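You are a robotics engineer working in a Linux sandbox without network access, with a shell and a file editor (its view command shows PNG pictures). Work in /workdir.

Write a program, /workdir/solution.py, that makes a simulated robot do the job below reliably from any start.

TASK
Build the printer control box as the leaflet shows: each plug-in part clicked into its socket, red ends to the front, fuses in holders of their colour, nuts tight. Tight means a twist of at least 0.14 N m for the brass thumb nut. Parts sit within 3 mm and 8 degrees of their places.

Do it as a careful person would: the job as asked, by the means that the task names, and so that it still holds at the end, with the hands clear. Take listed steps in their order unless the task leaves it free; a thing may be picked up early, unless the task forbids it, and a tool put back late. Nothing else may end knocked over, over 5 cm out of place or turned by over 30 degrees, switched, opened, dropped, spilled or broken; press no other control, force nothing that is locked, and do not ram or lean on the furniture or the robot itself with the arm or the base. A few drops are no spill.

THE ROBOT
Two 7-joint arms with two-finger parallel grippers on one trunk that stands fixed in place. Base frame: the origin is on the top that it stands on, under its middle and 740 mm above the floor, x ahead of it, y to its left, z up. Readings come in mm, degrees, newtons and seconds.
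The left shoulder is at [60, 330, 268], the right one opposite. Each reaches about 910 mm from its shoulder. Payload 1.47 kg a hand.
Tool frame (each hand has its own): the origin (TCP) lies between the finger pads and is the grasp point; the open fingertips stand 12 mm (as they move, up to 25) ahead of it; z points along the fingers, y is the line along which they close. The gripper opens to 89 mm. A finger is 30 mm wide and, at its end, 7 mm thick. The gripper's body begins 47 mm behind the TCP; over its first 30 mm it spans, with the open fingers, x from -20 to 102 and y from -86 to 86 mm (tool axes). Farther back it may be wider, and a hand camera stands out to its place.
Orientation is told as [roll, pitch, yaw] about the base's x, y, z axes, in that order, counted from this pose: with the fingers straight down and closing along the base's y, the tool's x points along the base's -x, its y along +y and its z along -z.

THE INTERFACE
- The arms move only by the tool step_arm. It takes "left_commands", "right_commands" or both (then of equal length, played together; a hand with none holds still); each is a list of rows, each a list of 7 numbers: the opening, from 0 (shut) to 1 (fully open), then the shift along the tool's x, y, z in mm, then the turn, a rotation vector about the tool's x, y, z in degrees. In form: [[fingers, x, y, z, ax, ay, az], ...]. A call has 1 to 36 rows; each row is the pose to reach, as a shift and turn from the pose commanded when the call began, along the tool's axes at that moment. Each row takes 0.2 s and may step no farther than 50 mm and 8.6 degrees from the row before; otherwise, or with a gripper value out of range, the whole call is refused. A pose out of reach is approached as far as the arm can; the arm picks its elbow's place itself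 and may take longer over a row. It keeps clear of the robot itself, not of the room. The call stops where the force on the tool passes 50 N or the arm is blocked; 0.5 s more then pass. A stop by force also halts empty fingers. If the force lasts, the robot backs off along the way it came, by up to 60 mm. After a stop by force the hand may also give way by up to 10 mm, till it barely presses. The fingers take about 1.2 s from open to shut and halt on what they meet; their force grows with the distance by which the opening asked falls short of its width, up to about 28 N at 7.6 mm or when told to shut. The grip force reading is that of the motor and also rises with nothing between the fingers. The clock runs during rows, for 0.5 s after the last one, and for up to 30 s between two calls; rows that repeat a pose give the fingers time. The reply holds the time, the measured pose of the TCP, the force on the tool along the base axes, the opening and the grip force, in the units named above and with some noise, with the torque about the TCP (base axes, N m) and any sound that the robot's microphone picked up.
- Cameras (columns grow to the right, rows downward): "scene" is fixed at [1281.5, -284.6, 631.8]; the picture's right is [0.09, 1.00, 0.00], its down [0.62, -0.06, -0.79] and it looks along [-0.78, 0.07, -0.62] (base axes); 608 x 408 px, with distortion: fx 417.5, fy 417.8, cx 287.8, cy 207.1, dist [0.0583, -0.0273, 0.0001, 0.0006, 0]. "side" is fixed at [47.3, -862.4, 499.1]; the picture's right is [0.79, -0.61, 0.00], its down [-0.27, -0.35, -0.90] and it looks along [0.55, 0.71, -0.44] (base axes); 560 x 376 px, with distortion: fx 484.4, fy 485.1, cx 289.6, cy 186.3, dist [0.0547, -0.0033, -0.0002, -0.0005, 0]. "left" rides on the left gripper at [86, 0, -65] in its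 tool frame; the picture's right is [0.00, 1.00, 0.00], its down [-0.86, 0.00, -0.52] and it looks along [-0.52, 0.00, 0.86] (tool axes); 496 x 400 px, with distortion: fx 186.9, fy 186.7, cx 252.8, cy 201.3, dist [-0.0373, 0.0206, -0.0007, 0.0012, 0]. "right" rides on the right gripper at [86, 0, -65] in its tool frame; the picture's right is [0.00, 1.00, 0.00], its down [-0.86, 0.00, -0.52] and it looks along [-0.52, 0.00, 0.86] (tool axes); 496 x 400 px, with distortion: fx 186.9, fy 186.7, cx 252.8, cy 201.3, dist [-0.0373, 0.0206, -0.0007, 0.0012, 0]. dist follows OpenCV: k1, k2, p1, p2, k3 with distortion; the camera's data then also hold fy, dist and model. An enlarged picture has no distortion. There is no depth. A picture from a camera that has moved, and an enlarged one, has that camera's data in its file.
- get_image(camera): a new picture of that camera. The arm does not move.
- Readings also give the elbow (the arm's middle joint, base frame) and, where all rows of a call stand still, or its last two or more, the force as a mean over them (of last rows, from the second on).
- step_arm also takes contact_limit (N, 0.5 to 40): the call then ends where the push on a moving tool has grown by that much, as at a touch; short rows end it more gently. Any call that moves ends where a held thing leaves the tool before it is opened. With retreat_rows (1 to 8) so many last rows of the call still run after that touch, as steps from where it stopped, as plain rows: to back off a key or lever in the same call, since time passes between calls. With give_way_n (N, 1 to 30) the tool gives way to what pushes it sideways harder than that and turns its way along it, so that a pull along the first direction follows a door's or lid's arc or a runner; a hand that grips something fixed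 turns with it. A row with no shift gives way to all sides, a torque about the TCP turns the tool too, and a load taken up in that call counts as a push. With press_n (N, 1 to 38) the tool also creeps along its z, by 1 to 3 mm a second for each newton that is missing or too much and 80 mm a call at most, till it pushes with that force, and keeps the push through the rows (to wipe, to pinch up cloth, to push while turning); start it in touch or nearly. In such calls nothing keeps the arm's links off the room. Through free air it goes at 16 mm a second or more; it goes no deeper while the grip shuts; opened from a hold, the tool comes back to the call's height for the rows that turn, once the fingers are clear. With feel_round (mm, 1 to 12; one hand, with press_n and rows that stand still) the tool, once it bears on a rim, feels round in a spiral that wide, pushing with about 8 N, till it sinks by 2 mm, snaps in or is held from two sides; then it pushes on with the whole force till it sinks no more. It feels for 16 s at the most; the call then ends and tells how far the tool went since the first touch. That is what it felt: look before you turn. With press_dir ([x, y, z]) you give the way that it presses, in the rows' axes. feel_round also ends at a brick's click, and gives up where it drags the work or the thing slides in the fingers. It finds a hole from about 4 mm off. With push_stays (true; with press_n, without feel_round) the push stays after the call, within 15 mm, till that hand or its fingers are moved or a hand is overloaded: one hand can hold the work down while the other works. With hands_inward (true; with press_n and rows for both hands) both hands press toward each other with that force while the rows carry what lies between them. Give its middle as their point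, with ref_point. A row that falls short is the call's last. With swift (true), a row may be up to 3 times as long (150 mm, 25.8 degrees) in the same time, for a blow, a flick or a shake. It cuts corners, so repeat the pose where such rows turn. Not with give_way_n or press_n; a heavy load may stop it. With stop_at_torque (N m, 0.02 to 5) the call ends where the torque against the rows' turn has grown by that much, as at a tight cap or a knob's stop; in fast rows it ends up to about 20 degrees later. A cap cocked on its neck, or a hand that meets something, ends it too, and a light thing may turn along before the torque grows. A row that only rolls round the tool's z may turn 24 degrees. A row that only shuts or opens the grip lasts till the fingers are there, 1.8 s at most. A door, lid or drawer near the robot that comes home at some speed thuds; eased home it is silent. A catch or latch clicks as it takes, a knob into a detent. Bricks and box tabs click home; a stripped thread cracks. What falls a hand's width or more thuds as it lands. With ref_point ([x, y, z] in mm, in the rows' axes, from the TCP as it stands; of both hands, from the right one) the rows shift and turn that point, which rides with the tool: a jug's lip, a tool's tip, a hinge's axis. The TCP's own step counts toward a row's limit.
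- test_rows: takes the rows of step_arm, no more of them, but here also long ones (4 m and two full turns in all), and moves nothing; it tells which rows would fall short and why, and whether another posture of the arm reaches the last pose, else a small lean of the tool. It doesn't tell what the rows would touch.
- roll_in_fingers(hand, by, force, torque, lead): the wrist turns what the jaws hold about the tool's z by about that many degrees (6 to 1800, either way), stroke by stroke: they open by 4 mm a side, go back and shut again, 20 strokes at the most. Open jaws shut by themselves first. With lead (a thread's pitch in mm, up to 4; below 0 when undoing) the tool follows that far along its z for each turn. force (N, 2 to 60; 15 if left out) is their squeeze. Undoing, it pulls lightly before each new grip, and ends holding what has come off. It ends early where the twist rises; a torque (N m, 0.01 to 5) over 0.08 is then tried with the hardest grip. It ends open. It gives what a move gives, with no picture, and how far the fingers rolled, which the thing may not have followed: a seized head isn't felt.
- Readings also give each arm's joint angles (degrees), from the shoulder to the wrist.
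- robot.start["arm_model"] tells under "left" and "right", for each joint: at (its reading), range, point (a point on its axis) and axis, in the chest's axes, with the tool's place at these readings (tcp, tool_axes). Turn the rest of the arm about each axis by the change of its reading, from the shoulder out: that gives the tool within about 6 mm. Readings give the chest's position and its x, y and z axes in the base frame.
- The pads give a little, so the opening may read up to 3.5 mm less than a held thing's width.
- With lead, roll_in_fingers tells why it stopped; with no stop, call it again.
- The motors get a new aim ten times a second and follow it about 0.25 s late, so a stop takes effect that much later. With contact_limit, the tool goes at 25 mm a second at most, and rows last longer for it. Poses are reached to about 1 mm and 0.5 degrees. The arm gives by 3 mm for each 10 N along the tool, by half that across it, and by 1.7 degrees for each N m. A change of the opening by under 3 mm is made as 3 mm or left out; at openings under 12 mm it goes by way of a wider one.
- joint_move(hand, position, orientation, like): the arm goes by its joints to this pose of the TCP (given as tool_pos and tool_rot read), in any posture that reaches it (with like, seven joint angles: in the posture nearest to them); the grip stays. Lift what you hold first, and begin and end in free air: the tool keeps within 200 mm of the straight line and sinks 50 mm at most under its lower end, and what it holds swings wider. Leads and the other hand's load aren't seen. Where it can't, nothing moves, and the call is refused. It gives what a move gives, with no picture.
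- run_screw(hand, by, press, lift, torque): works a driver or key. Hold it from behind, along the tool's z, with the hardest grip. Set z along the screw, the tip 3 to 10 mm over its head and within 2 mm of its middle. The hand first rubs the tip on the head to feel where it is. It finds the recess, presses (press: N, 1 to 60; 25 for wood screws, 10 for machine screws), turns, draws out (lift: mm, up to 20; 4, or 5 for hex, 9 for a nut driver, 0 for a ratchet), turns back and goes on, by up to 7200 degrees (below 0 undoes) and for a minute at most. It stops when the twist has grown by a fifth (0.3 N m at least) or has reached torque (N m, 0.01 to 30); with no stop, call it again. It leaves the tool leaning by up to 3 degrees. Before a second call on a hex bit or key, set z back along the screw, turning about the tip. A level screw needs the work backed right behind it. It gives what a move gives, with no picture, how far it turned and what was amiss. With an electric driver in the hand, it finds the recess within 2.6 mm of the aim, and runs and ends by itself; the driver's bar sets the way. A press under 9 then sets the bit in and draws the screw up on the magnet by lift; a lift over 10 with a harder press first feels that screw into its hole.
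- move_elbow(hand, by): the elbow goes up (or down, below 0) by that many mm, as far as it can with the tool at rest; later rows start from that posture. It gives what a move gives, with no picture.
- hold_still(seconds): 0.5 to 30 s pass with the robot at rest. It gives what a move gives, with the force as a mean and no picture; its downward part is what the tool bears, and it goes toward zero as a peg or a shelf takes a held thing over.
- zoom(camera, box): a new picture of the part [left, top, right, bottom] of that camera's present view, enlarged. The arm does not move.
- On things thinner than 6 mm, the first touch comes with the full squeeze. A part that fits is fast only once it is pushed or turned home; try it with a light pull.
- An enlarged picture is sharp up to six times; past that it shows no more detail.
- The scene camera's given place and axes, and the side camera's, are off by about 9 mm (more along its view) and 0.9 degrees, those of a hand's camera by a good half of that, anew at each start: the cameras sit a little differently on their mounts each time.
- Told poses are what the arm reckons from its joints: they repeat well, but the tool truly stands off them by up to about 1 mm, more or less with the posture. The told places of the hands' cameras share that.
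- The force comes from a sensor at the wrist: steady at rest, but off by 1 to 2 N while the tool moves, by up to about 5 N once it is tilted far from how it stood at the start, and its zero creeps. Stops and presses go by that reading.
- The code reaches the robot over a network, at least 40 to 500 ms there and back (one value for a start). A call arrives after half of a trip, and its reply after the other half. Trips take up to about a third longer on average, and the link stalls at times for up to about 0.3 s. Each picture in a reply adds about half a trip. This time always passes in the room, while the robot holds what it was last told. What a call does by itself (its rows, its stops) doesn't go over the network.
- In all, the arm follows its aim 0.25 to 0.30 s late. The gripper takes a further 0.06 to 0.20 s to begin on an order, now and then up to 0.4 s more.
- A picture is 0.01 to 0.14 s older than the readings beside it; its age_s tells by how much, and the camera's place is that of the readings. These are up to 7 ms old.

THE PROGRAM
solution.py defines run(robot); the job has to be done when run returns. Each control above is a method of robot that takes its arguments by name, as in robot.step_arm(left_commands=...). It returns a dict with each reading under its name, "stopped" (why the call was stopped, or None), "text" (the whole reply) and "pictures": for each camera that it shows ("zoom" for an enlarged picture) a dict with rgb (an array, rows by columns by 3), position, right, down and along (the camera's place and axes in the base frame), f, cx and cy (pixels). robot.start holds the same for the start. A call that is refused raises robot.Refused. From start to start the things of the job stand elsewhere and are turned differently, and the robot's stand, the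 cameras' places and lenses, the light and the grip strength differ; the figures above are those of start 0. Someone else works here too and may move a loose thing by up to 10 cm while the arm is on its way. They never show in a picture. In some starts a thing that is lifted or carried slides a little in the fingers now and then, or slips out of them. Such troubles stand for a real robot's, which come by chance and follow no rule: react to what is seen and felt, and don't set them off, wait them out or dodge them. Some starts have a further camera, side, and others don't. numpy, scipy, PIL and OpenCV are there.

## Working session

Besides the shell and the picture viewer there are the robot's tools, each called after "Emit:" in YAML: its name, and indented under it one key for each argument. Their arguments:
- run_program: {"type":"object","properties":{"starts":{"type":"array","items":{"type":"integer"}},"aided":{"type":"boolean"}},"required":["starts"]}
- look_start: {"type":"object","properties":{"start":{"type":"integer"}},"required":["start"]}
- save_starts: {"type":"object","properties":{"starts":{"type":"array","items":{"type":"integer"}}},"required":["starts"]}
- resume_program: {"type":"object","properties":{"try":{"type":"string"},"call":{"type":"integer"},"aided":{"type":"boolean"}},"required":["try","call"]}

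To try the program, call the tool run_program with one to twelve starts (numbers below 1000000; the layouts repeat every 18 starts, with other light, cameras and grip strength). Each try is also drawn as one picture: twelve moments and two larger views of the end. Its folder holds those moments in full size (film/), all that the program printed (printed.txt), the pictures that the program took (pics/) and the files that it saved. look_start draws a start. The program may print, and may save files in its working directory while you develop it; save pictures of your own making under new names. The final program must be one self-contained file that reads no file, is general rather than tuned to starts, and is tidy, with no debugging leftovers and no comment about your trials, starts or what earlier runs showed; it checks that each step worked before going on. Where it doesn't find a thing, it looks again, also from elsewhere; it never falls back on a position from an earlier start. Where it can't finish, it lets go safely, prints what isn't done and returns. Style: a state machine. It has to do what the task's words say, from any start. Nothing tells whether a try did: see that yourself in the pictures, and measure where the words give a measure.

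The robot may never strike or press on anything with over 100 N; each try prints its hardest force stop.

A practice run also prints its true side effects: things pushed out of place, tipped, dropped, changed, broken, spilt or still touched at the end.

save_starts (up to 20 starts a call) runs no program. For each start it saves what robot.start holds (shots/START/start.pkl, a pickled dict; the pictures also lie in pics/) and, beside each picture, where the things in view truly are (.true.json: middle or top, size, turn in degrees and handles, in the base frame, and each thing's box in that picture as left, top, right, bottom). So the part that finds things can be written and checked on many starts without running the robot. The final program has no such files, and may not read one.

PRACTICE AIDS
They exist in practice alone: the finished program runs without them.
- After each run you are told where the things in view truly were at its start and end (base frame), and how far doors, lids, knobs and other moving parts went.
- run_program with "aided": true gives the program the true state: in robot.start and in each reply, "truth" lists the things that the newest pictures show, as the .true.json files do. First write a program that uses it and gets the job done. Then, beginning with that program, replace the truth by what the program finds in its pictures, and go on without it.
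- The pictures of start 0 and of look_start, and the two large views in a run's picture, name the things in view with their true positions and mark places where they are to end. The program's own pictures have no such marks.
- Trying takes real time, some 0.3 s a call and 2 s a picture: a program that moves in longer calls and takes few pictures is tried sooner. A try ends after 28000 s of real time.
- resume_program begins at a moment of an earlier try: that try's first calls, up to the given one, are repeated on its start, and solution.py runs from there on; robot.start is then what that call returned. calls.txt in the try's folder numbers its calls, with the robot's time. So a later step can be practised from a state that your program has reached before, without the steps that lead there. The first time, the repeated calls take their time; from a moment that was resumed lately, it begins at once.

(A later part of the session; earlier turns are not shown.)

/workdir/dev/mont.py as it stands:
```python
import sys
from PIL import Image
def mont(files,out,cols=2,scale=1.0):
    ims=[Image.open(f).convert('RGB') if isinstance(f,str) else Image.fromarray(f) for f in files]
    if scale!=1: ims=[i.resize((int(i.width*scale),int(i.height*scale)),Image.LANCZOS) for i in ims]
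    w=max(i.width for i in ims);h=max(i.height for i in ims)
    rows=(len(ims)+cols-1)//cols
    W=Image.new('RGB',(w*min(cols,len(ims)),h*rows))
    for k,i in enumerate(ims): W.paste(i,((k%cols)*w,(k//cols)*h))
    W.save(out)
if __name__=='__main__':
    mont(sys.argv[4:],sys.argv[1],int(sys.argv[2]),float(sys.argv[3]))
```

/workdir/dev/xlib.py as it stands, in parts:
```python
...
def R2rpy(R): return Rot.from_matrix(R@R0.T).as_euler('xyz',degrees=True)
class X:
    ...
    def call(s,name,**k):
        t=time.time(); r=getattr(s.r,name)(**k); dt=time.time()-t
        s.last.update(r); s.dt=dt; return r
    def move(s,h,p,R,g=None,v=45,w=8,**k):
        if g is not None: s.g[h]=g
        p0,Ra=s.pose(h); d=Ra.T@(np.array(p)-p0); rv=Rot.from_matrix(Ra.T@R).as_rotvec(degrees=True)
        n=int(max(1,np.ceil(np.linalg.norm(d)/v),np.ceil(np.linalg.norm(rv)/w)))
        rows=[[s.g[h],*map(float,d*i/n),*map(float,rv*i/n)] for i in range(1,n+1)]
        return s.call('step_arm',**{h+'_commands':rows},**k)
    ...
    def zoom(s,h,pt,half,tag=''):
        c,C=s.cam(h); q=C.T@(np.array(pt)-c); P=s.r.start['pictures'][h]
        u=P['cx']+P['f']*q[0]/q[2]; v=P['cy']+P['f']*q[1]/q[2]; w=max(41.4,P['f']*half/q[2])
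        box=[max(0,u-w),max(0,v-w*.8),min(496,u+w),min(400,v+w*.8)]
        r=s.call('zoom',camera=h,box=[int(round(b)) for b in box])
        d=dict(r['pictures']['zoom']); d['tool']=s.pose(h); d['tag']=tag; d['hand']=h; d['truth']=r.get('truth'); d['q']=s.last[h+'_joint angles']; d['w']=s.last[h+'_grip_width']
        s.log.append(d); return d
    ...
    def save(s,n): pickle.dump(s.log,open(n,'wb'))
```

```bash
cd /workdir && mkdir -p src && cat > src/a_base.py <<'EOF'
import itertools
from dataclasses import dataclass, field

import cv2
import numpy as np
from scipy import ndimage
from scipy.spatial import ConvexHull
from scipy.spatial.transform import Rotation

# ----------------------------------------------------------------------------
# Poses: 4 x 4 matrices, millimetres and degrees
# ----------------------------------------------------------------------------
EX, EY, EZ = np.eye(3)
DOWN = np.diag([-1.0, 1.0, -1.0])  # the tool's axes at roll = pitch = yaw = 0


def turn(axis, degrees):
    return Rotation.from_rotvec(np.asarray(axis, float) * np.radians(degrees)).as_matrix()


def pose(position=(0, 0, 0), axes=None):
    result = np.eye(4)
    result[:3, 3] = position
    if axes is not None:
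        result[:3, :3] = axes
    return result


def inverse(T):
    return pose(-T[:3, :3].T @ T[:3, 3], T[:3, :3].T)


def apply(T, points):
    return np.asarray(points, float) @ T[:3, :3].T + T[:3, 3]


def shifted(T, offset):
    """T moved by an offset given in the base frame."""
    return pose(T[:3, 3] + offset, T[:3, :3])


def unit(v):
    return v / max(np.linalg.norm(v), 1e-9)


def turn_vector(axes):
    return Rotation.from_matrix(axes).as_rotvec(degrees=True)


def angle_between(A, B):
    cosine = (np.sum(A[:3, :3] * B[:3, :3]) - 1) / 2
    return np.degrees(np.arccos(np.clip(cosine, -1, 1)))


def distance(A, B):
    return np.linalg.norm(A[:3, 3] - B[:3, 3])


def heading(v):
    return np.degrees(np.arctan2(v[1], v[0]))


def tilt_of(T):
    return np.degrees(np.arccos(np.clip(T[2, 2], -1, 1)))


def swing(a, b):
    """The smallest turn that takes direction a to direction b."""
    a, b = unit(np.asarray(a, float)), unit(np.asarray(b, float))
    axis = np.cross(a, b)
    if np.linalg.norm(axis) < 1e-6:
        axis = np.cross(a, EX if abs(a[0]) < 0.9 else EY)
    return turn(unit(axis), np.degrees(np.arccos(np.clip(a @ b, -1, 1))))


def between(A, B, share):
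    step = turn_vector(A[:3, :3].T @ B[:3, :3])
    return pose(A[:3, 3] + share * (B[:3, 3] - A[:3, 3]), A[:3, :3] @ turn(step, share))


def nudge(step):
    """The pose for a small step: three shifts, then a turn vector in radians."""
    return pose(step[:3], Rotation.from_rotvec(step[3:6]).as_matrix())


class Setback(Exception):
    """A step did not work out; the state machine decides what follows."""


EOF
cat > src/b_kin.py <<'EOF'
# ----------------------------------------------------------------------------
# Arm kinematics
# ----------------------------------------------------------------------------
class Kinematics:
    """Forward and inverse kinematics of one arm, for many postures at once."""

    def __init__(self, start, side):
        model = start["arm_model"][side]
        self.limits = np.array(model["range"], float)
        self.points, self.axes = np.zeros((7, 3)), np.zeros((7, 3))
        back = pose(start["chest position"], np.array(start["chest axes"]).T)
        for i, (point, axis, at) in enumerate(zip(model["point"], model["axis"], model["at"])):
            axis = unit(np.array(axis))
            self.points[i], self.axes[i] = apply(back, point), back[:3, :3] @ axis
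            undo = turn(axis, -at)
            back = back @ pose(point - undo @ point, undo)
        self.tool_at_zero = back @ pose(model["tcp"], np.array(model["tool_axes"]).T)
        self.shoulder = self.points[0]
        self.cross = np.array([np.cross(np.eye(3), axis) for axis in self.axes])
        self.cross2 = self.cross @ self.cross

    def chain(self, joints):
        """Joint points, joint axes and tool poses for rows of joint angles."""
        angles = np.radians(np.atleast_2d(joints))[:, :, None, None]
        turns = np.eye(3) + np.sin(angles) * self.cross + (1 - np.cos(angles)) * self.cross2
        count = len(turns)
        points, axes = np.empty((count, 7, 3)), np.empty((count, 7, 3))
        R, at = np.broadcast_to(np.eye(3), (count, 3, 3)), self.points[0]
        for i in range(7):
            at = at + R @ (self.points[i] - self.points[max(i - 1, 0)])
            points[:, i], axes[:, i] = at, R @ self.axes[i]
            R = R @ turns[:, i]
        tools = np.tile(np.eye(4), (count, 1, 1))
        tools[:, :3, :3] = R @ self.tool_at_zero[:3, :3]
        tools[:, :3, 3] = at + R @ (self.tool_at_zero[:3, 3] - self.points[6])
        return points, axes, tools

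    def elbow_up(self, goals):
        """First guesses: the arm in an upright plane, its elbow on top."""
        goals = np.asarray(goals)
        flange = goals[:, :3, 3] - 247 * goals[:, :3, 2] - self.shoulder
        out = np.maximum(np.hypot(flange[:, 0], flange[:, 1]) - 70, 150)
        span = np.minimum(np.hypot(out, flange[:, 2]), 630)
        bearing = np.arctan2(flange[:, 1], flange[:, 0])
        upper, fore = 297.7, 351.2
        joints = np.zeros((len(goals), 7))
        joints[:, 0] = np.degrees(bearing) * np.sign(self.axes[0][2])
        rise = np.arctan2(flange[:, 2], out) + np.arccos((upper**2 + span**2 - fore**2) / (2 * upper * span))
        joints[:, 1] = 79.8 - np.degrees(rise)
        joints[:, 3] = 202.9 - np.degrees(np.arccos((upper**2 + fore**2 - span**2) / (2 * upper * fore)))
        outward = goals[:, 0, 2] * np.cos(bearing) + goals[:, 1, 2] * np.sin(bearing)
        pitch = np.degrees(np.arctan2(outward, goals[:, 2, 2])) % 360
        joints[:, 5] = pitch - joints[:, 1] - joints[:, 3]
        tools = self.chain(joints)[2]
        roll = np.arctan2(np.sum(goals[:, :3, 0] * tools[:, :3, 1], 1), np.sum(goals[:, :3, 0] * tools[:, :3, 0], 1))
        joints[:, 6] = np.degrees(roll) * np.sign(self.axes[6] @ self.tool_at_zero[:3, 2])
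        return joints

    def solve(self, goals, seeds=None, rounds=22, margin=6.0):
        """Joint angles for each goal, and whether they reach it."""
        goals = np.asarray(goals).reshape(-1, 4, 4)
        fresh = seeds is None
        joints = self.elbow_up(goals) if fresh else np.array(np.broadcast_to(seeds, (len(goals), 7)), float)
        low, high = self.limits[:, 0] + margin, self.limits[:, 1] - margin
        for k in range(rounds + 1):
            points, axes, tools = self.chain(joints)
            slip = Rotation.from_matrix(goals[:, :3, :3] @ tools[:, :3, :3].transpose(0, 2, 1)).as_rotvec()
            error = np.hstack([(goals[:, :3, 3] - tools[:, :3, 3]) / 300, slip])
            size = np.linalg.norm(error, axis=1)
            if k == rounds or (size.max() < 2e-4 and not fresh):
                break
            J = np.concatenate([np.cross(axes, tools[:, None, :3, 3] - points) / 300, axes], 2)
            gram = J.transpose(0, 2, 1) @ J + (1e-4 + 0.03 * size)[:, None, None] * np.eye(6)
            step = np.degrees(J @ np.linalg.solve(gram, error[:, :, None]))[:, :, 0]
            joints += step * np.minimum(1, 25 / (np.abs(step).max(1, keepdims=True) + 1e-9))
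            if fresh and k < rounds // 3:
                joints[:, 6] = (joints[:, 6] + 180) % 360 - 180
                joints[:, :6] = np.clip(joints[:, :6], low[:6], high[:6])
            else:
                joints = np.clip(joints, low, high)
        return joints, size < 2e-3


EOF
cat src/a_base.py src/b_kin.py > dev/t1.py; cat >> dev/t1.py <<'EOF'
import pickle,time
np.set_printoptions(precision=1,suppress=True,linewidth=150)
d=pickle.load(open('shots/0/start.pkl','rb'))
for side,sg in (('right',1),('left',-1)):
    K=Kinematics(d,side)
    print(K.chain(d[side+'_joint angles'])[2][0,:3,3],d[side+'_tool_pos'])
    G=[pose([520,-210*sg,50],turn(EZ,y)@DOWN) for y in (0,15,45,90,180,-90)]+[pose([x,-300*sg,30],turn(EY,-t)@turn(EZ,180)@DOWN) for x,t in((900,45),(900,55),(890,40),(500,70),(400,70),(170,-30),(170,-10),(250,0))]
    t=time.time();q,ok=K.solve(G);print(time.time()-t);print(np.c_[q,ok])
t=time.time();q,ok=K.solve(G*100);print(time.time()-t)
EOF
python3 dev/t1.py
```

```text
[ 456.4 -394.8  273.3] [456.4, -394.8, 272.9]
0.005441188812255859
[[  14.6   17.6   -0.   127.1   -0.    35.3 -165.4    1. ]
 [  30.6   18.3  -16.   127.     8.6   35.6  169.     0. ]
 [  14.6   17.6   -0.   127.2   -0.    35.3  149.6    1. ]
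 [  14.6   17.6   -0.   127.2   -0.    35.3  104.6    1. ]
 [  14.6   17.6   -0.   127.1   -0.    35.3   14.6    1. ]
 [  14.6   17.6   -0.   127.1   -0.    35.3  -75.4    1. ]
 [   3.8   73.3   -3.1   55.     0.2    6.8    3.9    1. ]
 [   4.9   74.9   -4.6   59.7    2.8   -9.4    3.1    1. ]
 [   3.5   70.8   -2.3   56.2   -0.2   13.     3.7    1. ]
 [  14.9   57.5   -6.   151.1    9.1  -89.    10.     0. ]
 [  70.2   84.5  -30.9  166.9   34.6  -89.    69.8    0. ]
 [   8.1  -17.9    0.2  173.9    5.2   53.8    4.1    1. ]
 [  11.   -98.9    0.8  175.     2.6   91.4   10.7    0. ]
 [   9.   -37.6   -0.   175.    -0.    32.4    9.     0. ]]
[462.2 -19.6 277.2] [462.6, -19.8, 277.8]
0.004813432693481445
[[  14.6   17.6    0.   127.1    0.    35.3 -165.4    1. ]
 [  14.6   17.6    0.   127.1    0.    35.3 -150.4    1. ]
 [  14.6   17.6    0.   127.1    0.    35.3 -120.4    1. ]
 [  14.6   17.6    0.   127.2    0.    35.3  -75.4    1. ]
 [  14.6   17.5    0.   127.2    0.    35.3   14.6    1. ]
 [  14.6   17.6    0.   127.1    0.    35.3  104.6    1. ]
 [   3.8   73.3   -3.1   55.1    0.2    6.8    3.9    1. ]
 [   4.9   74.9   -4.6   59.8    2.8   -9.4    3.1    1. ]
 [   3.5   70.8   -2.3   56.3   -0.2   13.     3.7    1. ]
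 [  14.9   57.5   -6.   151.1    9.2  -89.    10.     0. ]
 [  70.2   84.4  -30.9  167.    34.7  -89.    69.8    0. ]
 [   8.2  -18.     0.2  174.     5.2   53.9    4.1    1. ]
 [  11.   -99.6    0.9  175.     2.8   92.    10.7    0. ]
 [   9.   -37.7    0.   175.     0.    32.5    9.     0. ]]
0.1168360710144043
```

```bash
cd /workdir && cat src/a_base.py src/b_kin.py dev/xlib.py > solution.py; cat >> solution.py <<'EOF'
import os,socket
np.set_printoptions(precision=1,suppress=True,linewidth=150)
def run(robot):
    print('wall',time.time()%10000,os.cpu_count(),os.getcwd())
    x=X(robot); h='right'; K={s:Kinematics(robot.start,s) for s in ('left','right')}
    def jm(h,T):
        q,ok=K[h].solve([T]); t0=x.last['time_s']
        try: r=x.call('joint_move',hand=h,position=list(map(float,T[:3,3])),orientation=list(map(float,R2rpy(T[:3,:3]))),like=list(map(float,q[0])))
        except robot.Refused as e: print('refused',e); return
        p,R=x.pose(h)
        print('jm',ok,'dq',np.array(r[h+'_joint angles'])-q[0],'err',p-T[:3,3],'t',round(r['time_s']-t0,1),'wall',round(x.dt,1),r['stopped'],[l for l in r['text'].split('\n') if not l.startswith(('left','right','chest','time'))])
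    jm('left',pose([330,290,400],turn(EZ,90)@DOWN))
    for y in (90,180,-90,0,45): jm(h,pose([520,-210,150],turn(EZ,y)@DOWN))
    jm(h,pose([850,-300,120],turn(EY,-45)@turn(EZ,180)@DOWN))
    jm(h,pose([200,-250,120],turn(EZ,30)@turn(EY,30)@turn(EZ,180)@DOWN))
    jm(h,pose([400,-270,120],turn(EX,70)@turn(EZ,-90)@DOWN))
    T=pose([310,-200,80],turn(EZ,90)@DOWN); jm(h,T)
    # small steps
    for d in ([.3,0,0],[.3,0,0],[.3,0,0],[-.5,0,0],[-.5,0,0],[0,.5,0],[0,.5,0],[0,-1,0],[0,0,1],[0,0,-1],[0,0,0],[0,0,0],[20,0,0],[0,0,0],[-20,0,0],[0,0,0]):
        r=x.call('step_arm',right_commands=[[1,*d,0,0,0]]); print(d,r['right_tool_pos'],r['right_tool_rot'],r['time_s'],round(x.dt,2))
    # finger length against opening
    for g in (0,0.1,0.2,0.3,0.4,0.5,0.6,0.7,0.85,1):
        x.call('step_arm',right_commands=[[g,0,0,0,0,0,0]]*2); x.g[h]=g
        x.move(h,[310,-200,45],turn(EZ,0)@DOWN)
        r=x.move(h,[310,-200,15],turn(EZ,0)@DOWN,v=1,contact_limit=3)
        print(g,r['right_grip_width'],r['right_tool_pos'],r['right_contact_force'],r['right_grasp_force'],r['stopped'],r['time_s'],round(x.dt,2))
        if g==0: print(r['text'])
        x.move(h,[310,-200,45],turn(EZ,0)@DOWN)
    x.move(h,[310,-200,150],turn(EZ,0)@DOWN)
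    # pictures of the right hand by the left
    jm(h,pose([330,-190,150],turn(EZ,90)@DOWN))
    jm('left',pose([330,-10,200],turn(EX,-58.9)@turn(EZ,90)@DOWN))
    for yaw in (90,180,-90):
        jm(h,pose([330,-190,190],turn(EZ,yaw)@DOWN))
        for g in ((1,0.5,0.2,0) if yaw!=180 else (1,0)):
            x.call('step_arm',right_commands=[[g,0,0,0,0,0,0]]*2); x.g[h]=g
            for pt,half in (([330,-190,260],140),([330,-190,195],55)):
                d=x.zoom('left',pt,half,'hand'); d['other']=x.pose(h); d['ow']=x.last['right_grip_width']
    jm('left',pose([330,290,400],turn(EZ,90)@DOWN))
    jm(h,pose([250,-170,60],turn(EZ,90)@DOWN))
    for g in (1,0.5,0.2,0):
        x.call('step_arm',right_commands=[[g,0,0,0,0,0,0]]*2); x.g[h]=g
        p,R=x.pose(h)
        x.zoom(h,p+R@[0,0,10],20+50*g,'own')
    x.save('log1.pkl')
    print('wall',time.time()%10000)
EOF
```

```text
(no output)
```

Emit:
run_program:
  starts: [0,18,36]
  aided: true

```text
start 0: the program crashed; ended at 151 s after 72 calls; force stops 0; side effects: none; picture: runs/007_start0/film.png
truly, at the start (base frame, mm): green mainboard middle [332.0, -96.0, 31.0], turned -2.0 degrees; cable grommet middle [464.0, -117.0, 23.0], turned 2.0 degrees; cable grommet middle [496.0, -316.0, 23.0], turned 134.0 degrees; control box lid middle [782.0, -116.0, 33.0], turned -2.0 degrees; stepper driver middle [198.0, -90.0, 19.0], turned 69.0 degrees; stepper driver middle [262.0, -249.0, 19.0], turned 11.0 degrees; stepper driver middle [260.0, -345.0, 7.0], turned 137.0 degrees; stepper driver middle [562.0, -306.0, 19.0], turned 90.0 degrees; stepper driver middle [390.0, -199.0, 23.0], turned -2.0 degrees; terminal block middle [175.0, -200.0, 18.0], turned -14.0 degrees; terminal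 block middle [353.0, -320.0, 18.0], turned -44.0 degrees; terminal block middle [360.0, -201.0, 18.0], turned 61.0 degrees; red fuse middle [665.0, -281.0, 22.0], turned -2.0 degrees; yellow fuse middle [715.0, -283.0, 22.0], turned -2.0 degrees; wifi module middle [748.0, -332.0, 21.0], turned 45.0 degrees; blue relay middle [914.0, -277.0, 9.0], turned -97.0 degrees
truly, at the end (base frame, mm): green mainboard middle [332.0, -96.0, 31.0], turned -3.0 degrees; cable grommet middle [464.0, -117.0, 23.0], turned 2.0 degrees; cable grommet middle [496.0, -316.0, 23.0], turned 134.0 degrees; control box lid middle [782.0, -116.0, 33.0], turned -2.0 degrees; stepper driver middle [198.0, -90.0, 19.0], turned 69.0 degrees; stepper driver middle [262.0, -249.0, 19.0], turned 11.0 degrees; stepper driver middle [260.0, -345.0, 7.0], turned 137.0 degrees; stepper driver middle [562.0, -306.0, 19.0], turned 90.0 degrees; stepper driver middle [390.0, -199.0, 23.0], turned -2.0 degrees; terminal block middle [175.0, -200.0, 18.0], turned -14.0 degrees; terminal block middle [353.0, -320.0, 18.0], turned -44.0 degrees; terminal block middle [360.0, -201.0, 18.0], turned 61.0 degrees; red fuse middle [665.0, -281.0, 22.0], turned -2.0 degrees; yellow fuse middle [715.0, -283.0, 22.0], turned -2.0 degrees; wifi module middle [748.0, -332.0, 21.0], turned 45.0 degrees; blue relay middle [914.0, -277.0, 9.0], turned -97.0 degrees
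 tool got 105.0 3.05
0.6 52.8 [309.9, -199.7, 34.6] [-0.2, 0.4, 0.9] 0.0 stopped in row 12 (right hand): the force on the tool changed by as much as was asked; the commanded pose now lies on the row's line, as far along as the tool got 112.8 3.19
0.7 62.0 [310.0, -200.1, 32.8] [-0.2, -0.1, 0.8] 0.1 stopped in row 15 (right hand): the force on the tool changed by as much as was asked; the commanded pose now lies on the row's line, as far along as the tool got 121.1 3.53
0.85 75.9 [310.4, -199.8, 29.2] [-0.4, 0.0, 0.4] 0.4 stopped in row 19 (right hand): the force on the tool changed by as much as was asked; the commanded pose now lies on the row's line, as far along as the tool got 130.2 4.4
1 88.8 [309.8, -200.1, 26.3] [-0.2, 0.4, 0.3] 0.1 stopped in row 21 (right hand): the force on the tool changed by as much as was asked; the commanded pose now lies on the row's line, as far along as the tool got 139.6 4.24
jm [ True] dq [-0.4  0.1  0.4 -0.1  0.2  0.1 -0.1] err [ 0.  -0.1 -0.5] t 2.4 wall 1.7 None []
jm [ True] dq [-56.1   9.2  41.  -23.   -8.   53.6  -2.1] err [ 79.2 173.5 152.4] t 2.3 wall 1.7 stopped (left hand): the arm was blocked; the commanded pose is now the measured one ['the left upper arm leant on something, up to 61 N', 'hardest press of base, trunk or arm so far: 53 N', 'stops so far: 1', 'stopped (left hand): the arm was blocked; the commanded pose is now the measured one']
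jm [ True] dq [-0.9  0.1  0.9 -0.   0.5 -0.  -0.2] err [ 0.1  0.3 -0.4] t 1.4 wall 1.4 None ['the left upper arm leant on something, up to 45 N', 'hardest press of base, trunk or arm so far: 53 N', 'stops so far: 1']
Traceback (most recent call last):
  File "solution.py", line 246, in run
    d=x.zoom('left',pt,half,'hand'); d['other']=x.pose(h); d['ow']=x.last['right_grip_width']
  File "solution.py", line 198, in zoom
    r=s.call('zoom',camera=h,box=[int(round(b)) for b in box])
  File "solution.py", line 183, in call
    t=time.time(); r=getattr(s.r,name)(**k); dt=time.time()-t
                     ~~~~~~~~~~~~~~~~~^^^^^
Refused: -1 is not a number from 0 to 400

start 18: the program ran to its end; ended at 177 s after 112 calls; force stops 0; side effects: none; picture: runs/007_start18/film.png
truly, at the start (base frame, mm): green mainboard middle [332.0, -96.0, 24.0], turned -2.0 degrees; cable grommet middle [464.0, -117.0, 16.0], turned 2.0 degrees; cable grommet middle [496.0, -316.0, 16.0], turned 134.0 degrees; control box lid middle [782.0, -116.0, 26.0], turned -2.0 degrees; stepper driver middle [198.0, -90.0, 12.0], turned 69.0 degrees; stepper driver middle [262.0, -249.0, 12.0], turned 11.0 degrees; stepper driver middle [260.0, -345.0, 0.0], turned 137.0 degrees; stepper driver middle [562.0, -306.0, 12.0], turned 90.0 degrees; stepper driver middle [390.0, -199.0, 16.0], turned -2.0 degrees; terminal block middle [175.0, -200.0, 11.0], turned -14.0 degrees; terminal block middle [353.0, -320.0, 11.0], turned -44.0 degrees; terminal block middle [360.0, -201.0, 11.0], turned 61.0 degrees; red fuse middle [665.0, -281.0, 15.0], turned -2.0 degrees; yellow fuse middle [715.0, -283.0, 15.0], turned -2.0 degrees; wifi module middle [748.0, -332.0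, 14.0], turned 45.0 degrees; blue relay middle [914.0, -277.0, 2.0], turned -97.0 degrees
truly, at the end (base frame, mm): green mainboard middle [332.0, -96.0, 24.0], turned -2.0 degrees; cable grommet middle [464.0, -117.0, 16.0], turned 2.0 degrees; cable grommet middle [496.0, -316.0, 16.0], turned 134.0 degrees; control box lid middle [782.0, -116.0, 26.0], turned -2.0 degrees; stepper driver middle [198.0, -90.0, 12.0], turned 69.0 degrees; stepper driver middle [262.0, -249.0, 12.0], turned 11.0 degrees; stepper driver middle [260.0, -345.0, 0.0], turned 137.0 degrees; stepper driver middle [562.0, -306.0, 12.0], turned 90.0 degrees; stepper driver middle [390.0, -199.0, 16.0], turned -2.0 degrees; terminal block middle [175.0, -200.0, 11.0], turned -14.0 degrees; terminal block middle [353.0, -320.0, 11.0], turned -44.0 degrees; terminal block middle [360.0, -201.0, 11.0], turned 61.0 degrees; red fuse middle [665.0, -281.0, 15.0], turned -2.0 degrees; yellow fuse middle [715.0, -283.0, 15.0], turned -2.0 degrees; wifi module middle [748.0, -332.0, 14.0], turned 45.0 degrees; blue relay middle [914.0, -277.0, 2.0], turned -97.0 degrees
e force on the tool changed by as much as was asked; the commanded pose now lies on the row's line, as far along as the tool got 80.5 3.26
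0.4 35.9 [310.0, -199.9, 29.5] [-0.3, 0.0, 0.8] 0.3 stopped in row 18 (right hand): the force on the tool changed by as much as was asked; the commanded pose now lies on the row's line, as far along as the tool got 87.7 4.08
0.5 44.0 [310.1, -199.3, 28.5] [0.4, 0.1, -0.1] 0.0 stopped in row 19 (right hand): the force on the tool changed by as much as was asked; the commanded pose now lies on the row's line, as far along as the tool got 95.1 3.9
0.6 52.9 [309.4, -199.8, 27.5] [-0.1, 0.2, 1.2] 0.4 stopped in row 21 (right hand): the force on the tool changed by as much as was asked; the commanded pose now lies on the row's line, as far along as the tool got 103.1 4.37
0.7 62.1 [309.9, -200.2, 25.7] [0.1, 0.5, 0.0] 0.0 stopped in row 22 (right hand): the force on the tool changed by as much as was asked; the commanded pose now lies on the row's line, as far along as the tool got 111.1 3.96
0.85 75.9 [310.0, -200.4, 24.2] [0.3, 0.2, -0.4] 0.2 None 120.1 3.9
1 88.8 [309.5, -199.7, 24.3] [0.2, 0.2, -0.1] 0.1 None 129.0 3.75
jm [ True] dq [-0.4 -0.   0.4  0.1  0.2 -0.2 -0.1] err [ 0.3  0.5 -0.2] t 1.9 wall 1.4 None []
jm [ True] dq [-48.5   8.4  35.5 -20.5  -7.2  47.   -1.3] err [ 82.9 147.6 141.5] t 2.1 wall 1.6 stopped (left hand): the arm was blocked; the commanded pose is now the measured one ['the left upper arm leant on something, up to 49 N', 'hardest press of base, trunk or arm so far: 37 N', 'stops so far: 1', 'stopped (left hand): the arm was blocked; the commanded pose is now the measured one']
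jm [ True] dq [-0.9 -0.1  0.9  0.   0.5 -0.1 -0.4] err [0.2 0.5 0.8] t 1.0 wall 0.8 None ['hardest press of base, trunk or arm so far: 37 N', 'stops so far: 1']
jm [ True] dq [-0.1  0.1  0.   0.   0.  -0.1 -0.1] err [ 0.3 -0.1 -0.3] t 2.9 wall 2.7 None ['hardest press of base, trunk or arm so far: 37 N', 'stops so far: 1']
jm [ True] dq [ 0.5 -0.  -0.4  0.  -0.3 -0.1  0.1] err [0.1 0.  0. ] t 3.0 wall 2.3 None ['hardest press of base, trunk or arm so far: 37 N', 'stops so far: 1']
jm [ True] dq [ 1.  -0.1 -0.6  0.  -0.4 -0.1  0.4] err [ 0.  -0.3  0.4] t 2.2 wall 1.9 None ['hardest press of base, trunk or arm so far: 37 N', 'stops so far: 1']
jm [ True] dq [-1.8  0.2  2.5 -0.1  2.   0.  -1.3] err [-0.4  0.2 -0.4] t 4.6 wall 4.2 None ['hardest press of base, trunk or arm so far: 37 N', 'stops so far: 1']
wall 4337.838019609451

start 36: the program ran to its end; ended at 178 s after 112 calls; force stops 0; side effects: none; picture: runs/007_start36/film.png
truly, at the start (base frame, mm): green mainboard middle [332.0, -96.0, 27.0], turned -2.0 degrees; cable grommet middle [464.0, -117.0, 19.0], turned 2.0 degrees; cable grommet middle [496.0, -316.0, 19.0], turned 134.0 degrees; control box lid middle [782.0, -116.0, 29.0], turned -2.0 degrees; stepper driver middle [198.0, -90.0, 15.0], turned 69.0 degrees; stepper driver middle [262.0, -249.0, 15.0], turned 11.0 degrees; stepper driver middle [260.0, -345.0, 3.0], turned 137.0 degrees; stepper driver middle [562.0, -306.0, 15.0], turned 90.0 degrees; stepper driver middle [390.0, -199.0, 19.0], turned -2.0 degrees; terminal block middle [175.0, -200.0, 14.0], turned -14.0 degrees; terminal block middle [353.0, -320.0, 14.0], turned -44.0 degrees; terminal block middle [360.0, -201.0, 14.0], turned 61.0 degrees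; red fuse middle [665.0, -281.0, 18.0], turned -2.0 degrees; yellow fuse middle [715.0, -283.0, 18.0], turned -2.0 degrees; wifi module middle [748.0, -332.0, 17.0], turned 45.0 degrees; blue relay middle [914.0, -277.0, 5.0], turned -97.0 degrees
truly, at the end (base frame, mm): green mainboard middle [332.0, -96.0, 27.0], turned -2.0 degrees; cable grommet middle [464.0, -117.0, 19.0], turned 2.0 degrees; cable grommet middle [496.0, -316.0, 19.0], turned 134.0 degrees; control box lid middle [782.0, -116.0, 29.0], turned -2.0 degrees; stepper driver middle [198.0, -90.0, 15.0], turned 69.0 degrees; stepper driver middle [262.0, -249.0, 15.0], turned 11.0 degrees; stepper driver middle [260.0, -345.0, 3.0], turned 137.0 degrees; stepper driver middle [562.0, -306.0, 15.0], turned 90.0 degrees; stepper driver middle [390.0, -199.0, 19.0], turned -2.0 degrees; terminal block middle [175.0, -200.0, 14.0], turned -14.0 degrees; terminal block middle [353.0, -320.0, 14.0], turned -44.0 degrees; terminal block middle [360.0, -201.0, 14.0], turned 61.0 degrees; red fuse middle [665.0, -281.0, 18.0], turned -2.0 degrees; yellow fuse middle [715.0, -283.0, 18.0], turned -2.0 degrees; wifi module middle [748.0, -332.0, 17.0], turned 45.0 degrees; blue relay middle [914.0, -277.0, 5.0], turned -97.0 degrees
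e force on the tool changed by as much as was asked; the commanded pose now lies on the row's line, as far along as the tool got 93.7 3.62
0.6 52.6 [310.4, -199.4, 30.4] [0.0, -0.2, -0.1] 0.2 stopped in row 17 (right hand): the force on the tool changed by as much as was asked; the commanded pose now lies on the row's line, as far along as the tool got 101.1 3.85
0.7 62.0 [310.8, -199.8, 28.6] [0.7, 0.2, 1.2] 0.6 stopped in row 19 (right hand): the force on the tool changed by as much as was asked; the commanded pose now lies on the row's line, as far along as the tool got 108.8 4.03
0.85 76.0 [310.6, -200.0, 24.9] [-0.3, 0.4, 0.3] 0.1 stopped in row 23 (right hand): the force on the tool changed by as much as was asked; the commanded pose now lies on the row's line, as far along as the tool got 117.1 4.61
1 88.9 [310.2, -199.5, 23.5] [0.0, -0.2, -0.2] 0.0 None 126.1 3.94
jm [ True] dq [-0.3  0.1  0.3 -0.1  0.1  0.2 -0.2] err [ 0.  -0.2 -0.3] t 2.0 wall 1.5 None []
jm [ True] dq [-49.8   9.1  36.2 -20.8  -7.2  47.5  -1.7] err [ 86.4 153.6 139.8] t 2.4 wall 1.9 stopped (left hand): the arm was blocked (upper arm on something outside); the commanded pose is now the measured one ['the left upper arm leant on something, up to 125 N', 'hardest press of base, trunk or arm so far: 109 N', 'stops so far: 1', 'stopped (left hand): the arm was blocked (upper arm on something outside); the commanded pose is now the measured one']
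jm [ True] dq [-0.9 -0.1  0.8  0.1  0.4 -0.1 -0.3] err [ 0.1 -0.3 -0.3] t 1.1 wall 0.9 None ['the left upper arm leant on something, up to 41 N', 'hardest press of base, trunk or arm so far: 109 N', 'stops so far: 1']
jm [ True] dq [ 0.6  0.  -0.7 -0.  -0.3  0.1 -0. ] err [ 0.  -0.2 -0.5] t 3.1 wall 2.5 None ['the left upper arm leant on something, up to 27 N', 'hardest press of base, trunk or arm so far: 109 N', 'stops so far: 1']
jm [ True] dq [ 1.2 -0.1 -1.3  0.  -0.6  0.1  0.2] err [ 0.1 -0.1  0.2] t 3.2 wall 2.6 None ['the left upper arm leant on something, up to 26 N', 'hardest press of base, trunk or arm so far: 109 N', 'stops so far: 1']
jm [ True] dq [ 1.1  0.  -0.8 -0.  -0.3 -0.   0.4] err [0.1 0.  0.1] t 2.4 wall 1.8 None ['the left upper arm leant on something, up to 27 N', 'hardest press of base, trunk or arm so far: 109 N', 'stops so far: 1']
jm [ True] dq [-2.1  0.1  2.7 -0.2  2.3  0.1 -1.6] err [-0.1  0.  -0.3] t 4.7 wall 4.0 None ['hardest press of base, trunk or arm so far: 109 N', 'stops so far: 1']
wall 4343.213355302811
```

```bash
cd /workdir && head -1 runs/007_start{0,18,36}/printed.txt; cut -c1-125 runs/007_start0/printed.txt | grep -v "^left\|^chest" | head -52; python3 -c "
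import sys; sys.path.insert(0,'dev')
from mont import mont
mont([f'shots/{i}/pics/000_side.png' for i in (0,1,2,3,5,6,8,12,16)],'pics/a.png',3,1)"
```

```text
==> runs/007_start0/printed.txt <==
wall 4183.726898908615 2 /workdir/runs/007_start0

==> runs/007_start18/printed.txt <==
wall 4183.348370075226 2 /workdir/runs/007_start18

==> runs/007_start36/printed.txt <==
wall 4182.982541322708 2 /workdir/runs/007_start36
wall 4183.726898908615 2 /workdir/runs/007_start0
jm [ True] dq [ 0.9 -0.1 -0.4  0.1 -0.4 -0.1  0.5] err [-0.4 -0.5 -0.3] t 2.3 wall 1.6 None []
jm [ True] dq [-1.6  0.2  1.5 -0.2  0.   0.2 -0.1] err [ 0.5  0.1 -0.2] t 2.7 wall 1.9 None []
jm [ True] dq [-6.4 -0.1  6.5  0.2 -0.9 -0.2  0.6] err [ 0.  -0.2  0. ] t 3.0 wall 2.0 None []
jm [ True] dq [-3.4 -0.1  3.5  0.2 -0.4 -0.2  0.4] err [ 0.2  0.2 -0.1] t 3.0 wall 2.3 None []
jm [ True] dq [-2.2  0.   2.2  0.1 -0.2 -0.1  0.1] err [ 0.  -0.1 -0.4] t 3.0 wall 2.0 None []
jm [ True] dq [ 5.5 -0.1 -5.6  0.1  0.7 -0.1 -0.3] err [0.  0.2 0.1] t 7.4 wall 5.6 None []
jm [ True] dq [ 0.4 -0.1 -0.4  0.2  0.2 -0.2  0.2] err [-0.5  0.2 -0.2] t 4.1 wall 3.1 None []
jm [ True] dq [-0.1 -0.7 -0.   0.4 -0.  -0.1 -0.3] err [ 0.  -0.5 -0.1] t 2.7 wall 2.0 None []
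jm [ True] dq [-0.2 -0.1  0.1  0.2  0.1 -0.1 -0.3] err [ 0.2  0.1 -0.1] t 4.3 wall 2.9 None []
jm [ True] dq [ 0.8 -0.1 -0.8  0.  -0.7 -0.   0.6] err [0.1 0.3 0. ] t 6.5 wall 4.4 None []
[0.3, 0, 0] [310.1, -199.8, 80.0] [-0.1, 0.1, 90.0] 40.3 1.16
[0.3, 0, 0] [310.0, -201.1, 79.9] [0.0, 0.1, 90.0] 41.5 0.87
[0.3, 0, 0] [310.0, -201.0, 79.9] [-0.1, 0.1, 90.0] 42.8 0.88
[-0.5, 0, 0] [310.0, -201.0, 79.9] [-0.1, 0.1, 90.0] 44.0 0.89
[-0.5, 0, 0] [310.0, -199.7, 79.8] [-0.1, 0.1, 90.0] 45.3 0.89
[0, 0.5, 0] [310.0, -199.8, 79.7] [-0.1, 0.1, 90.0] 46.5 1.09
[0, 0.5, 0] [309.1, -199.5, 79.8] [-0.1, 0.1, 90.0] 47.7 0.88
[0, -1, 0] [310.1, -200.0, 79.8] [-0.1, 0.1, 90.0] 49.0 0.92
[0, 0, 1] [310.2, -199.8, 78.8] [0.0, 0.1, 90.0] 50.2 0.9
[0, 0, -1] [310.1, -199.6, 79.8] [-0.1, 0.1, 90.0] 51.6 0.95
[0, 0, 0] [310.1, -199.7, 79.7] [-0.1, 0.1, 90.0] 52.8 1.1
[0, 0, 0] [310.1, -199.7, 79.7] [-0.1, 0.1, 90.0] 54.0 0.85
[20, 0, 0] [309.8, -219.3, 79.8] [0.0, 0.0, 90.0] 55.2 0.86
[0, 0, 0] [309.9, -218.9, 79.8] [-0.1, 0.1, 90.0] 56.4 0.83
[-20, 0, 0] [310.1, -199.8, 79.7] [-0.1, 0.1, 90.0] 57.8 0.95
[0, 0, 0] [309.8, -199.7, 79.7] [-0.1, 0.1, 90.0] 59.0 1.1
0 0.0 [310.2, -200.2, 36.7] [-0.6, 0.0, 0.4] 18.1 stopped in row 12 (right hand): the force on the tool changed by as much as
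time_s: 68.5
right_tool_pos: [310.2, -200.2, 36.7]
right_tool_rot: [0.1, 0.2, 0.2]
right_contact_force: [-0.6, 0.0, 0.4]
right_torque: [0.03, -0.08, 0.0]
right_grip_width: 0.0
right_grasp_force: 18.1
right_joint angles: [-37.0, -28.1, 75.4, 163.2, 51.2, 36.1, 171.2]
right_elbow: [-10.0, -213.1, 532.8]
right joints allow a turn about the tool's z of: [0.0, -360.0]
stopped in row 12 (right hand): the force on the tool changed by as much as was asked; the commanded pose now lies on the row
0.1 9.9 [310.0, -200.5, 37.3] [-0.3, 0.2, 0.7] 0.0 stopped in row 10 (right hand): the force on the tool changed by as much a
0.2 18.2 [309.9, -200.6, 37.6] [-1.1, 0.1, 0.7] 0.0 stopped in row 10 (right hand): the force on the tool changed by as much 
0.3 26.7 [310.0, -199.7, 37.4] [0.0, 0.1, 0.0] 0.1 stopped in row 10 (right hand): the force on the tool changed by as much a
0.4 36.0 [310.4, -200.4, 36.8] [-0.3, 0.2, 0.3] 0.1 stopped in row 11 (right hand): the force on the tool changed by as much 
0.5 43.9 [310.2, -200.2, 35.8] [0.1, -0.2, 1.3] 0.4 stopped in row 11 (right hand): the force on the tool changed by as much 
0.6 52.8 [309.9, -199.7, 34.6] [-0.2, 0.4, 0.9] 0.0 stopped in row 12 (right hand): the force on the tool changed by as much 
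0.7 62.0 [310.0, -200.1, 32.8] [-0.2, -0.1, 0.8] 0.1 stopped in row 15 (right hand): the force on the tool changed by as much
0.85 75.9 [310.4, -199.8, 29.2] [-0.4, 0.0, 0.4] 0.4 stopped in row 19 (right hand): the force on the tool changed by as much
1 88.8 [309.8, -200.1, 26.3] [-0.2, 0.4, 0.3] 0.1 stopped in row 21 (right hand): the force on the tool changed by as much as
jm [ True] dq [-0.4  0.1  0.4 -0.1  0.2  0.1 -0.1] err [ 0.  -0.1 -0.5] t 2.4 wall 1.7 None []
jm [ True] dq [-56.1   9.2  41.  -23.   -8.   53.6  -2.1] err [ 79.2 173.5 152.4] t 2.3 wall 1.7 stopped (left hand): the arm
jm [ True] dq [-0.9  0.1  0.9 -0.   0.5 -0.  -0.2] err [ 0.1  0.3 -0.4] t 1.4 wall 1.4 None ['the left upper arm leant on som
Traceback (most recent call last):
```

View /workdir/pics/a.png

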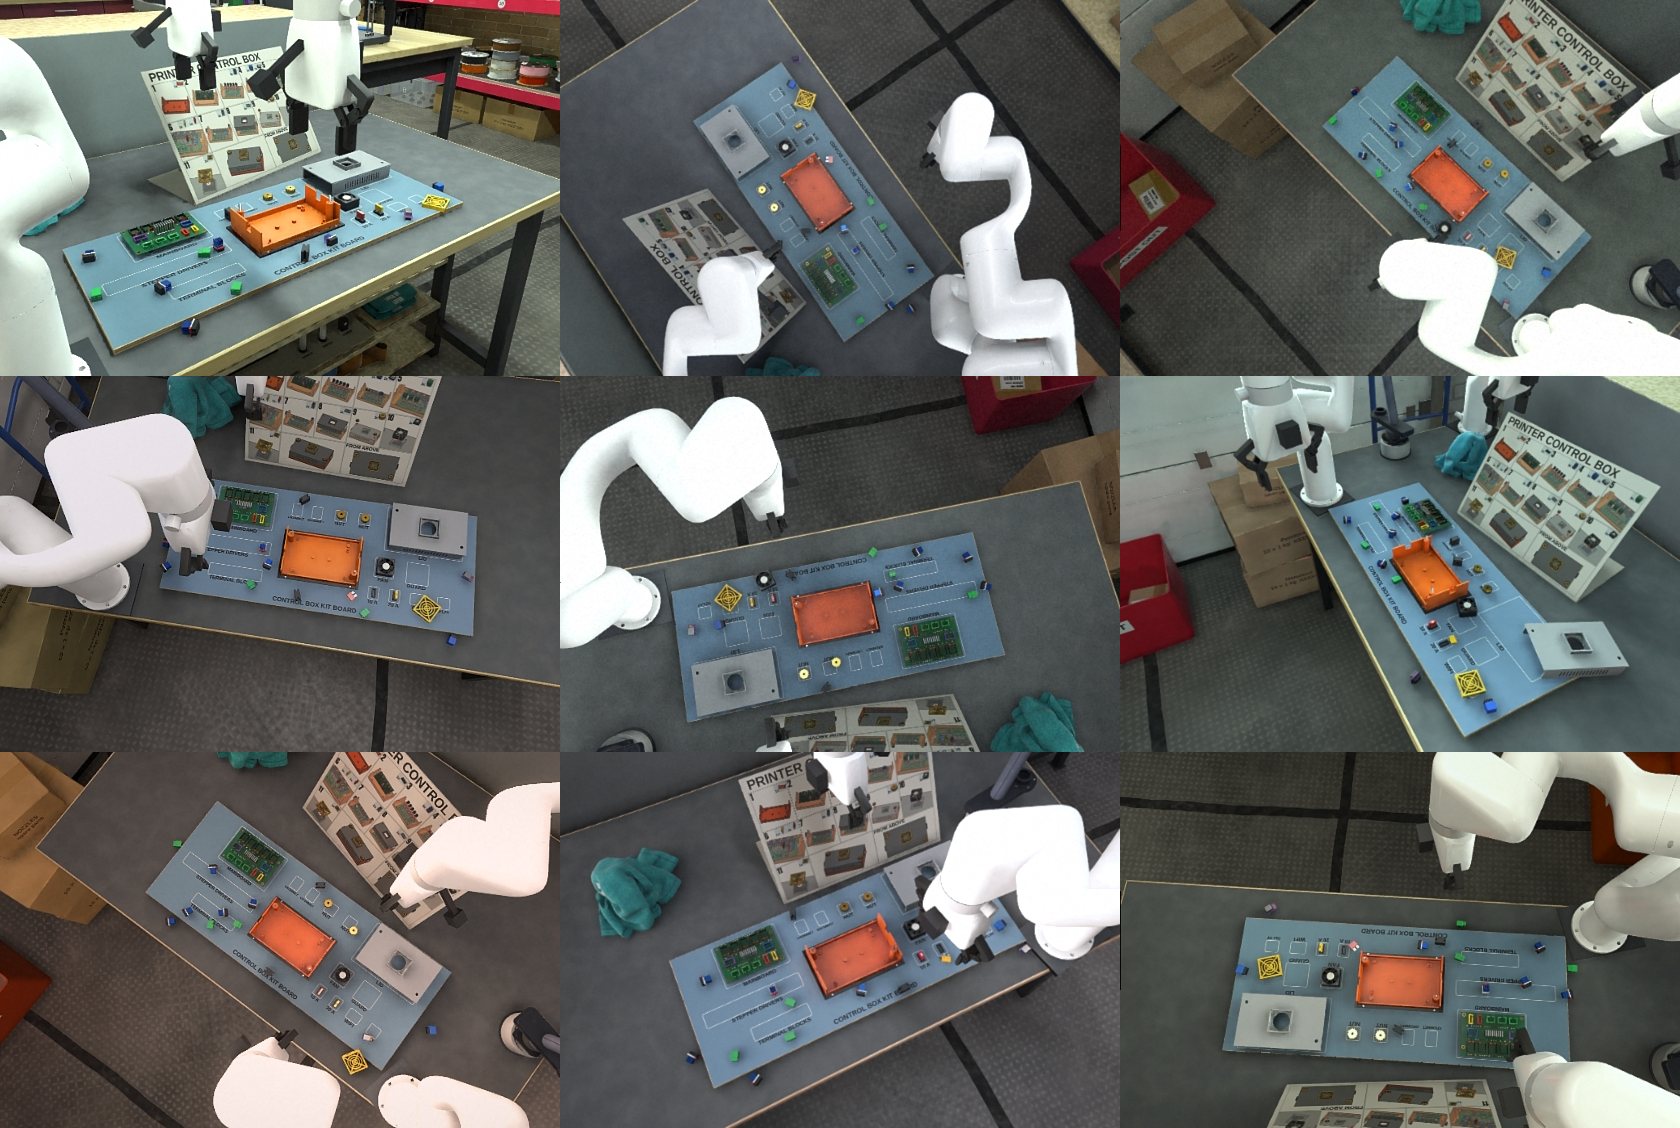

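View /workdir/runs/007_start36/film.png

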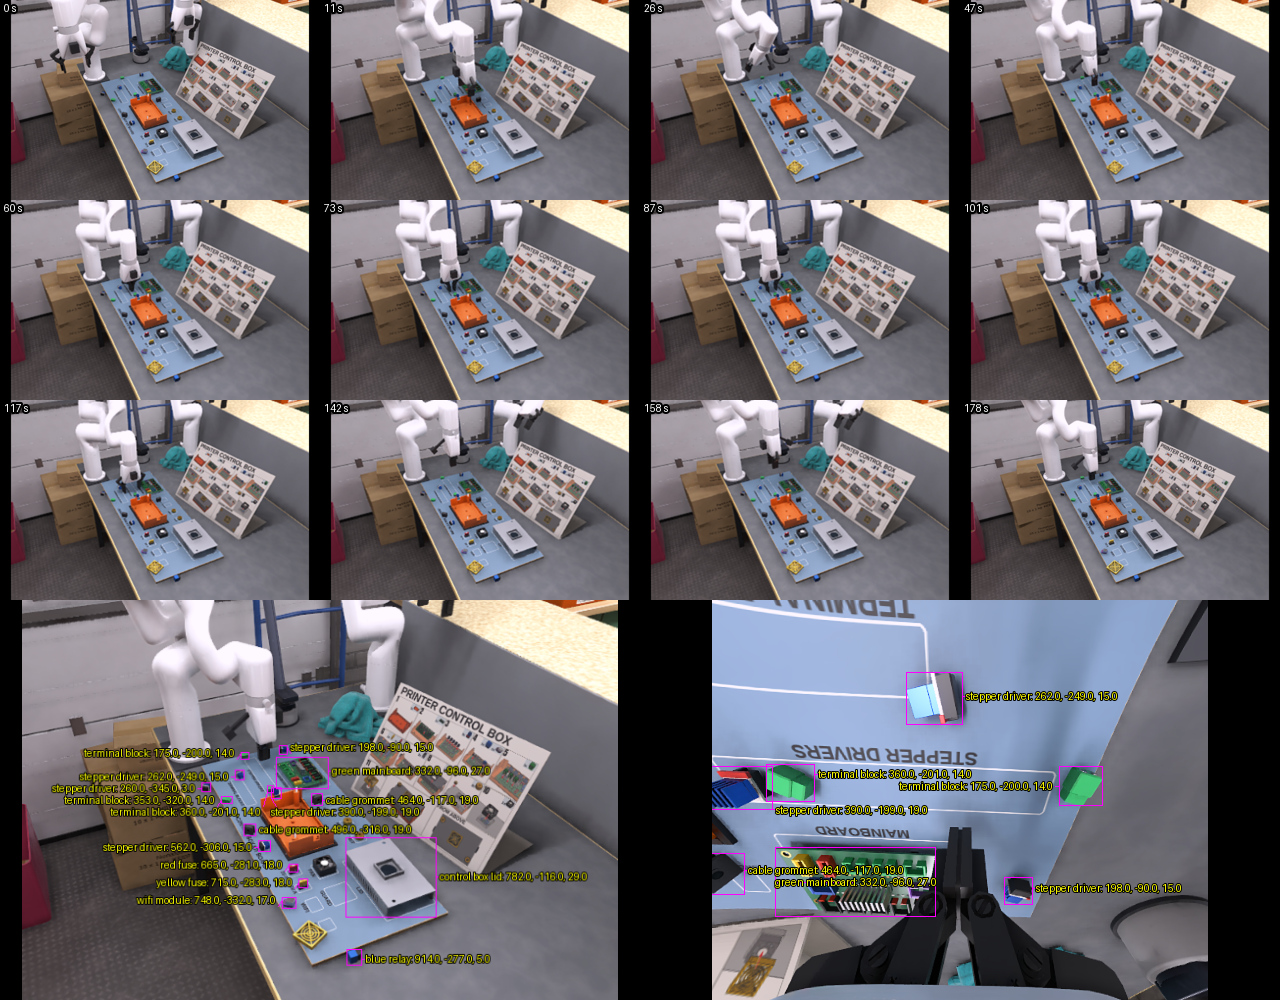

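```bash
cd /workdir
python3 -c "
import pickle,sys,numpy as np
sys.path.insert(0,'dev')
from mont import mont
L=pickle.load(open('runs/007_start36/log1.pkl','rb'))
print([(i,d['tag'],d.get('ow')) for i,d in enumerate(L)])
g=lambda a:(255*(a/255.)**0.6).astype('uint8')
mont([g(L[i]['rgb']) for i in (0,4,5,10,11,20,21,22,23)],'pics/a.png',3,1.1)
"
```

```text
[(0, 'hand', 88.9), (1, 'hand', 88.9), (2, 'hand', 44.9), (3, 'hand', 44.9), (4, 'hand', 17.6), (5, 'hand', 17.6), (6, 'hand', 0.0), (7, 'hand', 0.0), (8, 'hand', 88.9), (9, 'hand', 88.9), (10, 'hand', 0.0), (11, 'hand', 0.0), (12, 'hand', 88.9), (13, 'hand', 88.9), (14, 'hand', 44.9), (15, 'hand', 44.9), (16, 'hand', 17.6), (17, 'hand', 17.6), (18, 'hand', 0.0), (19, 'hand', 0.0), (20, 'own', None), (21, 'own', None), (22, 'own', None), (23, 'own', None)]
```

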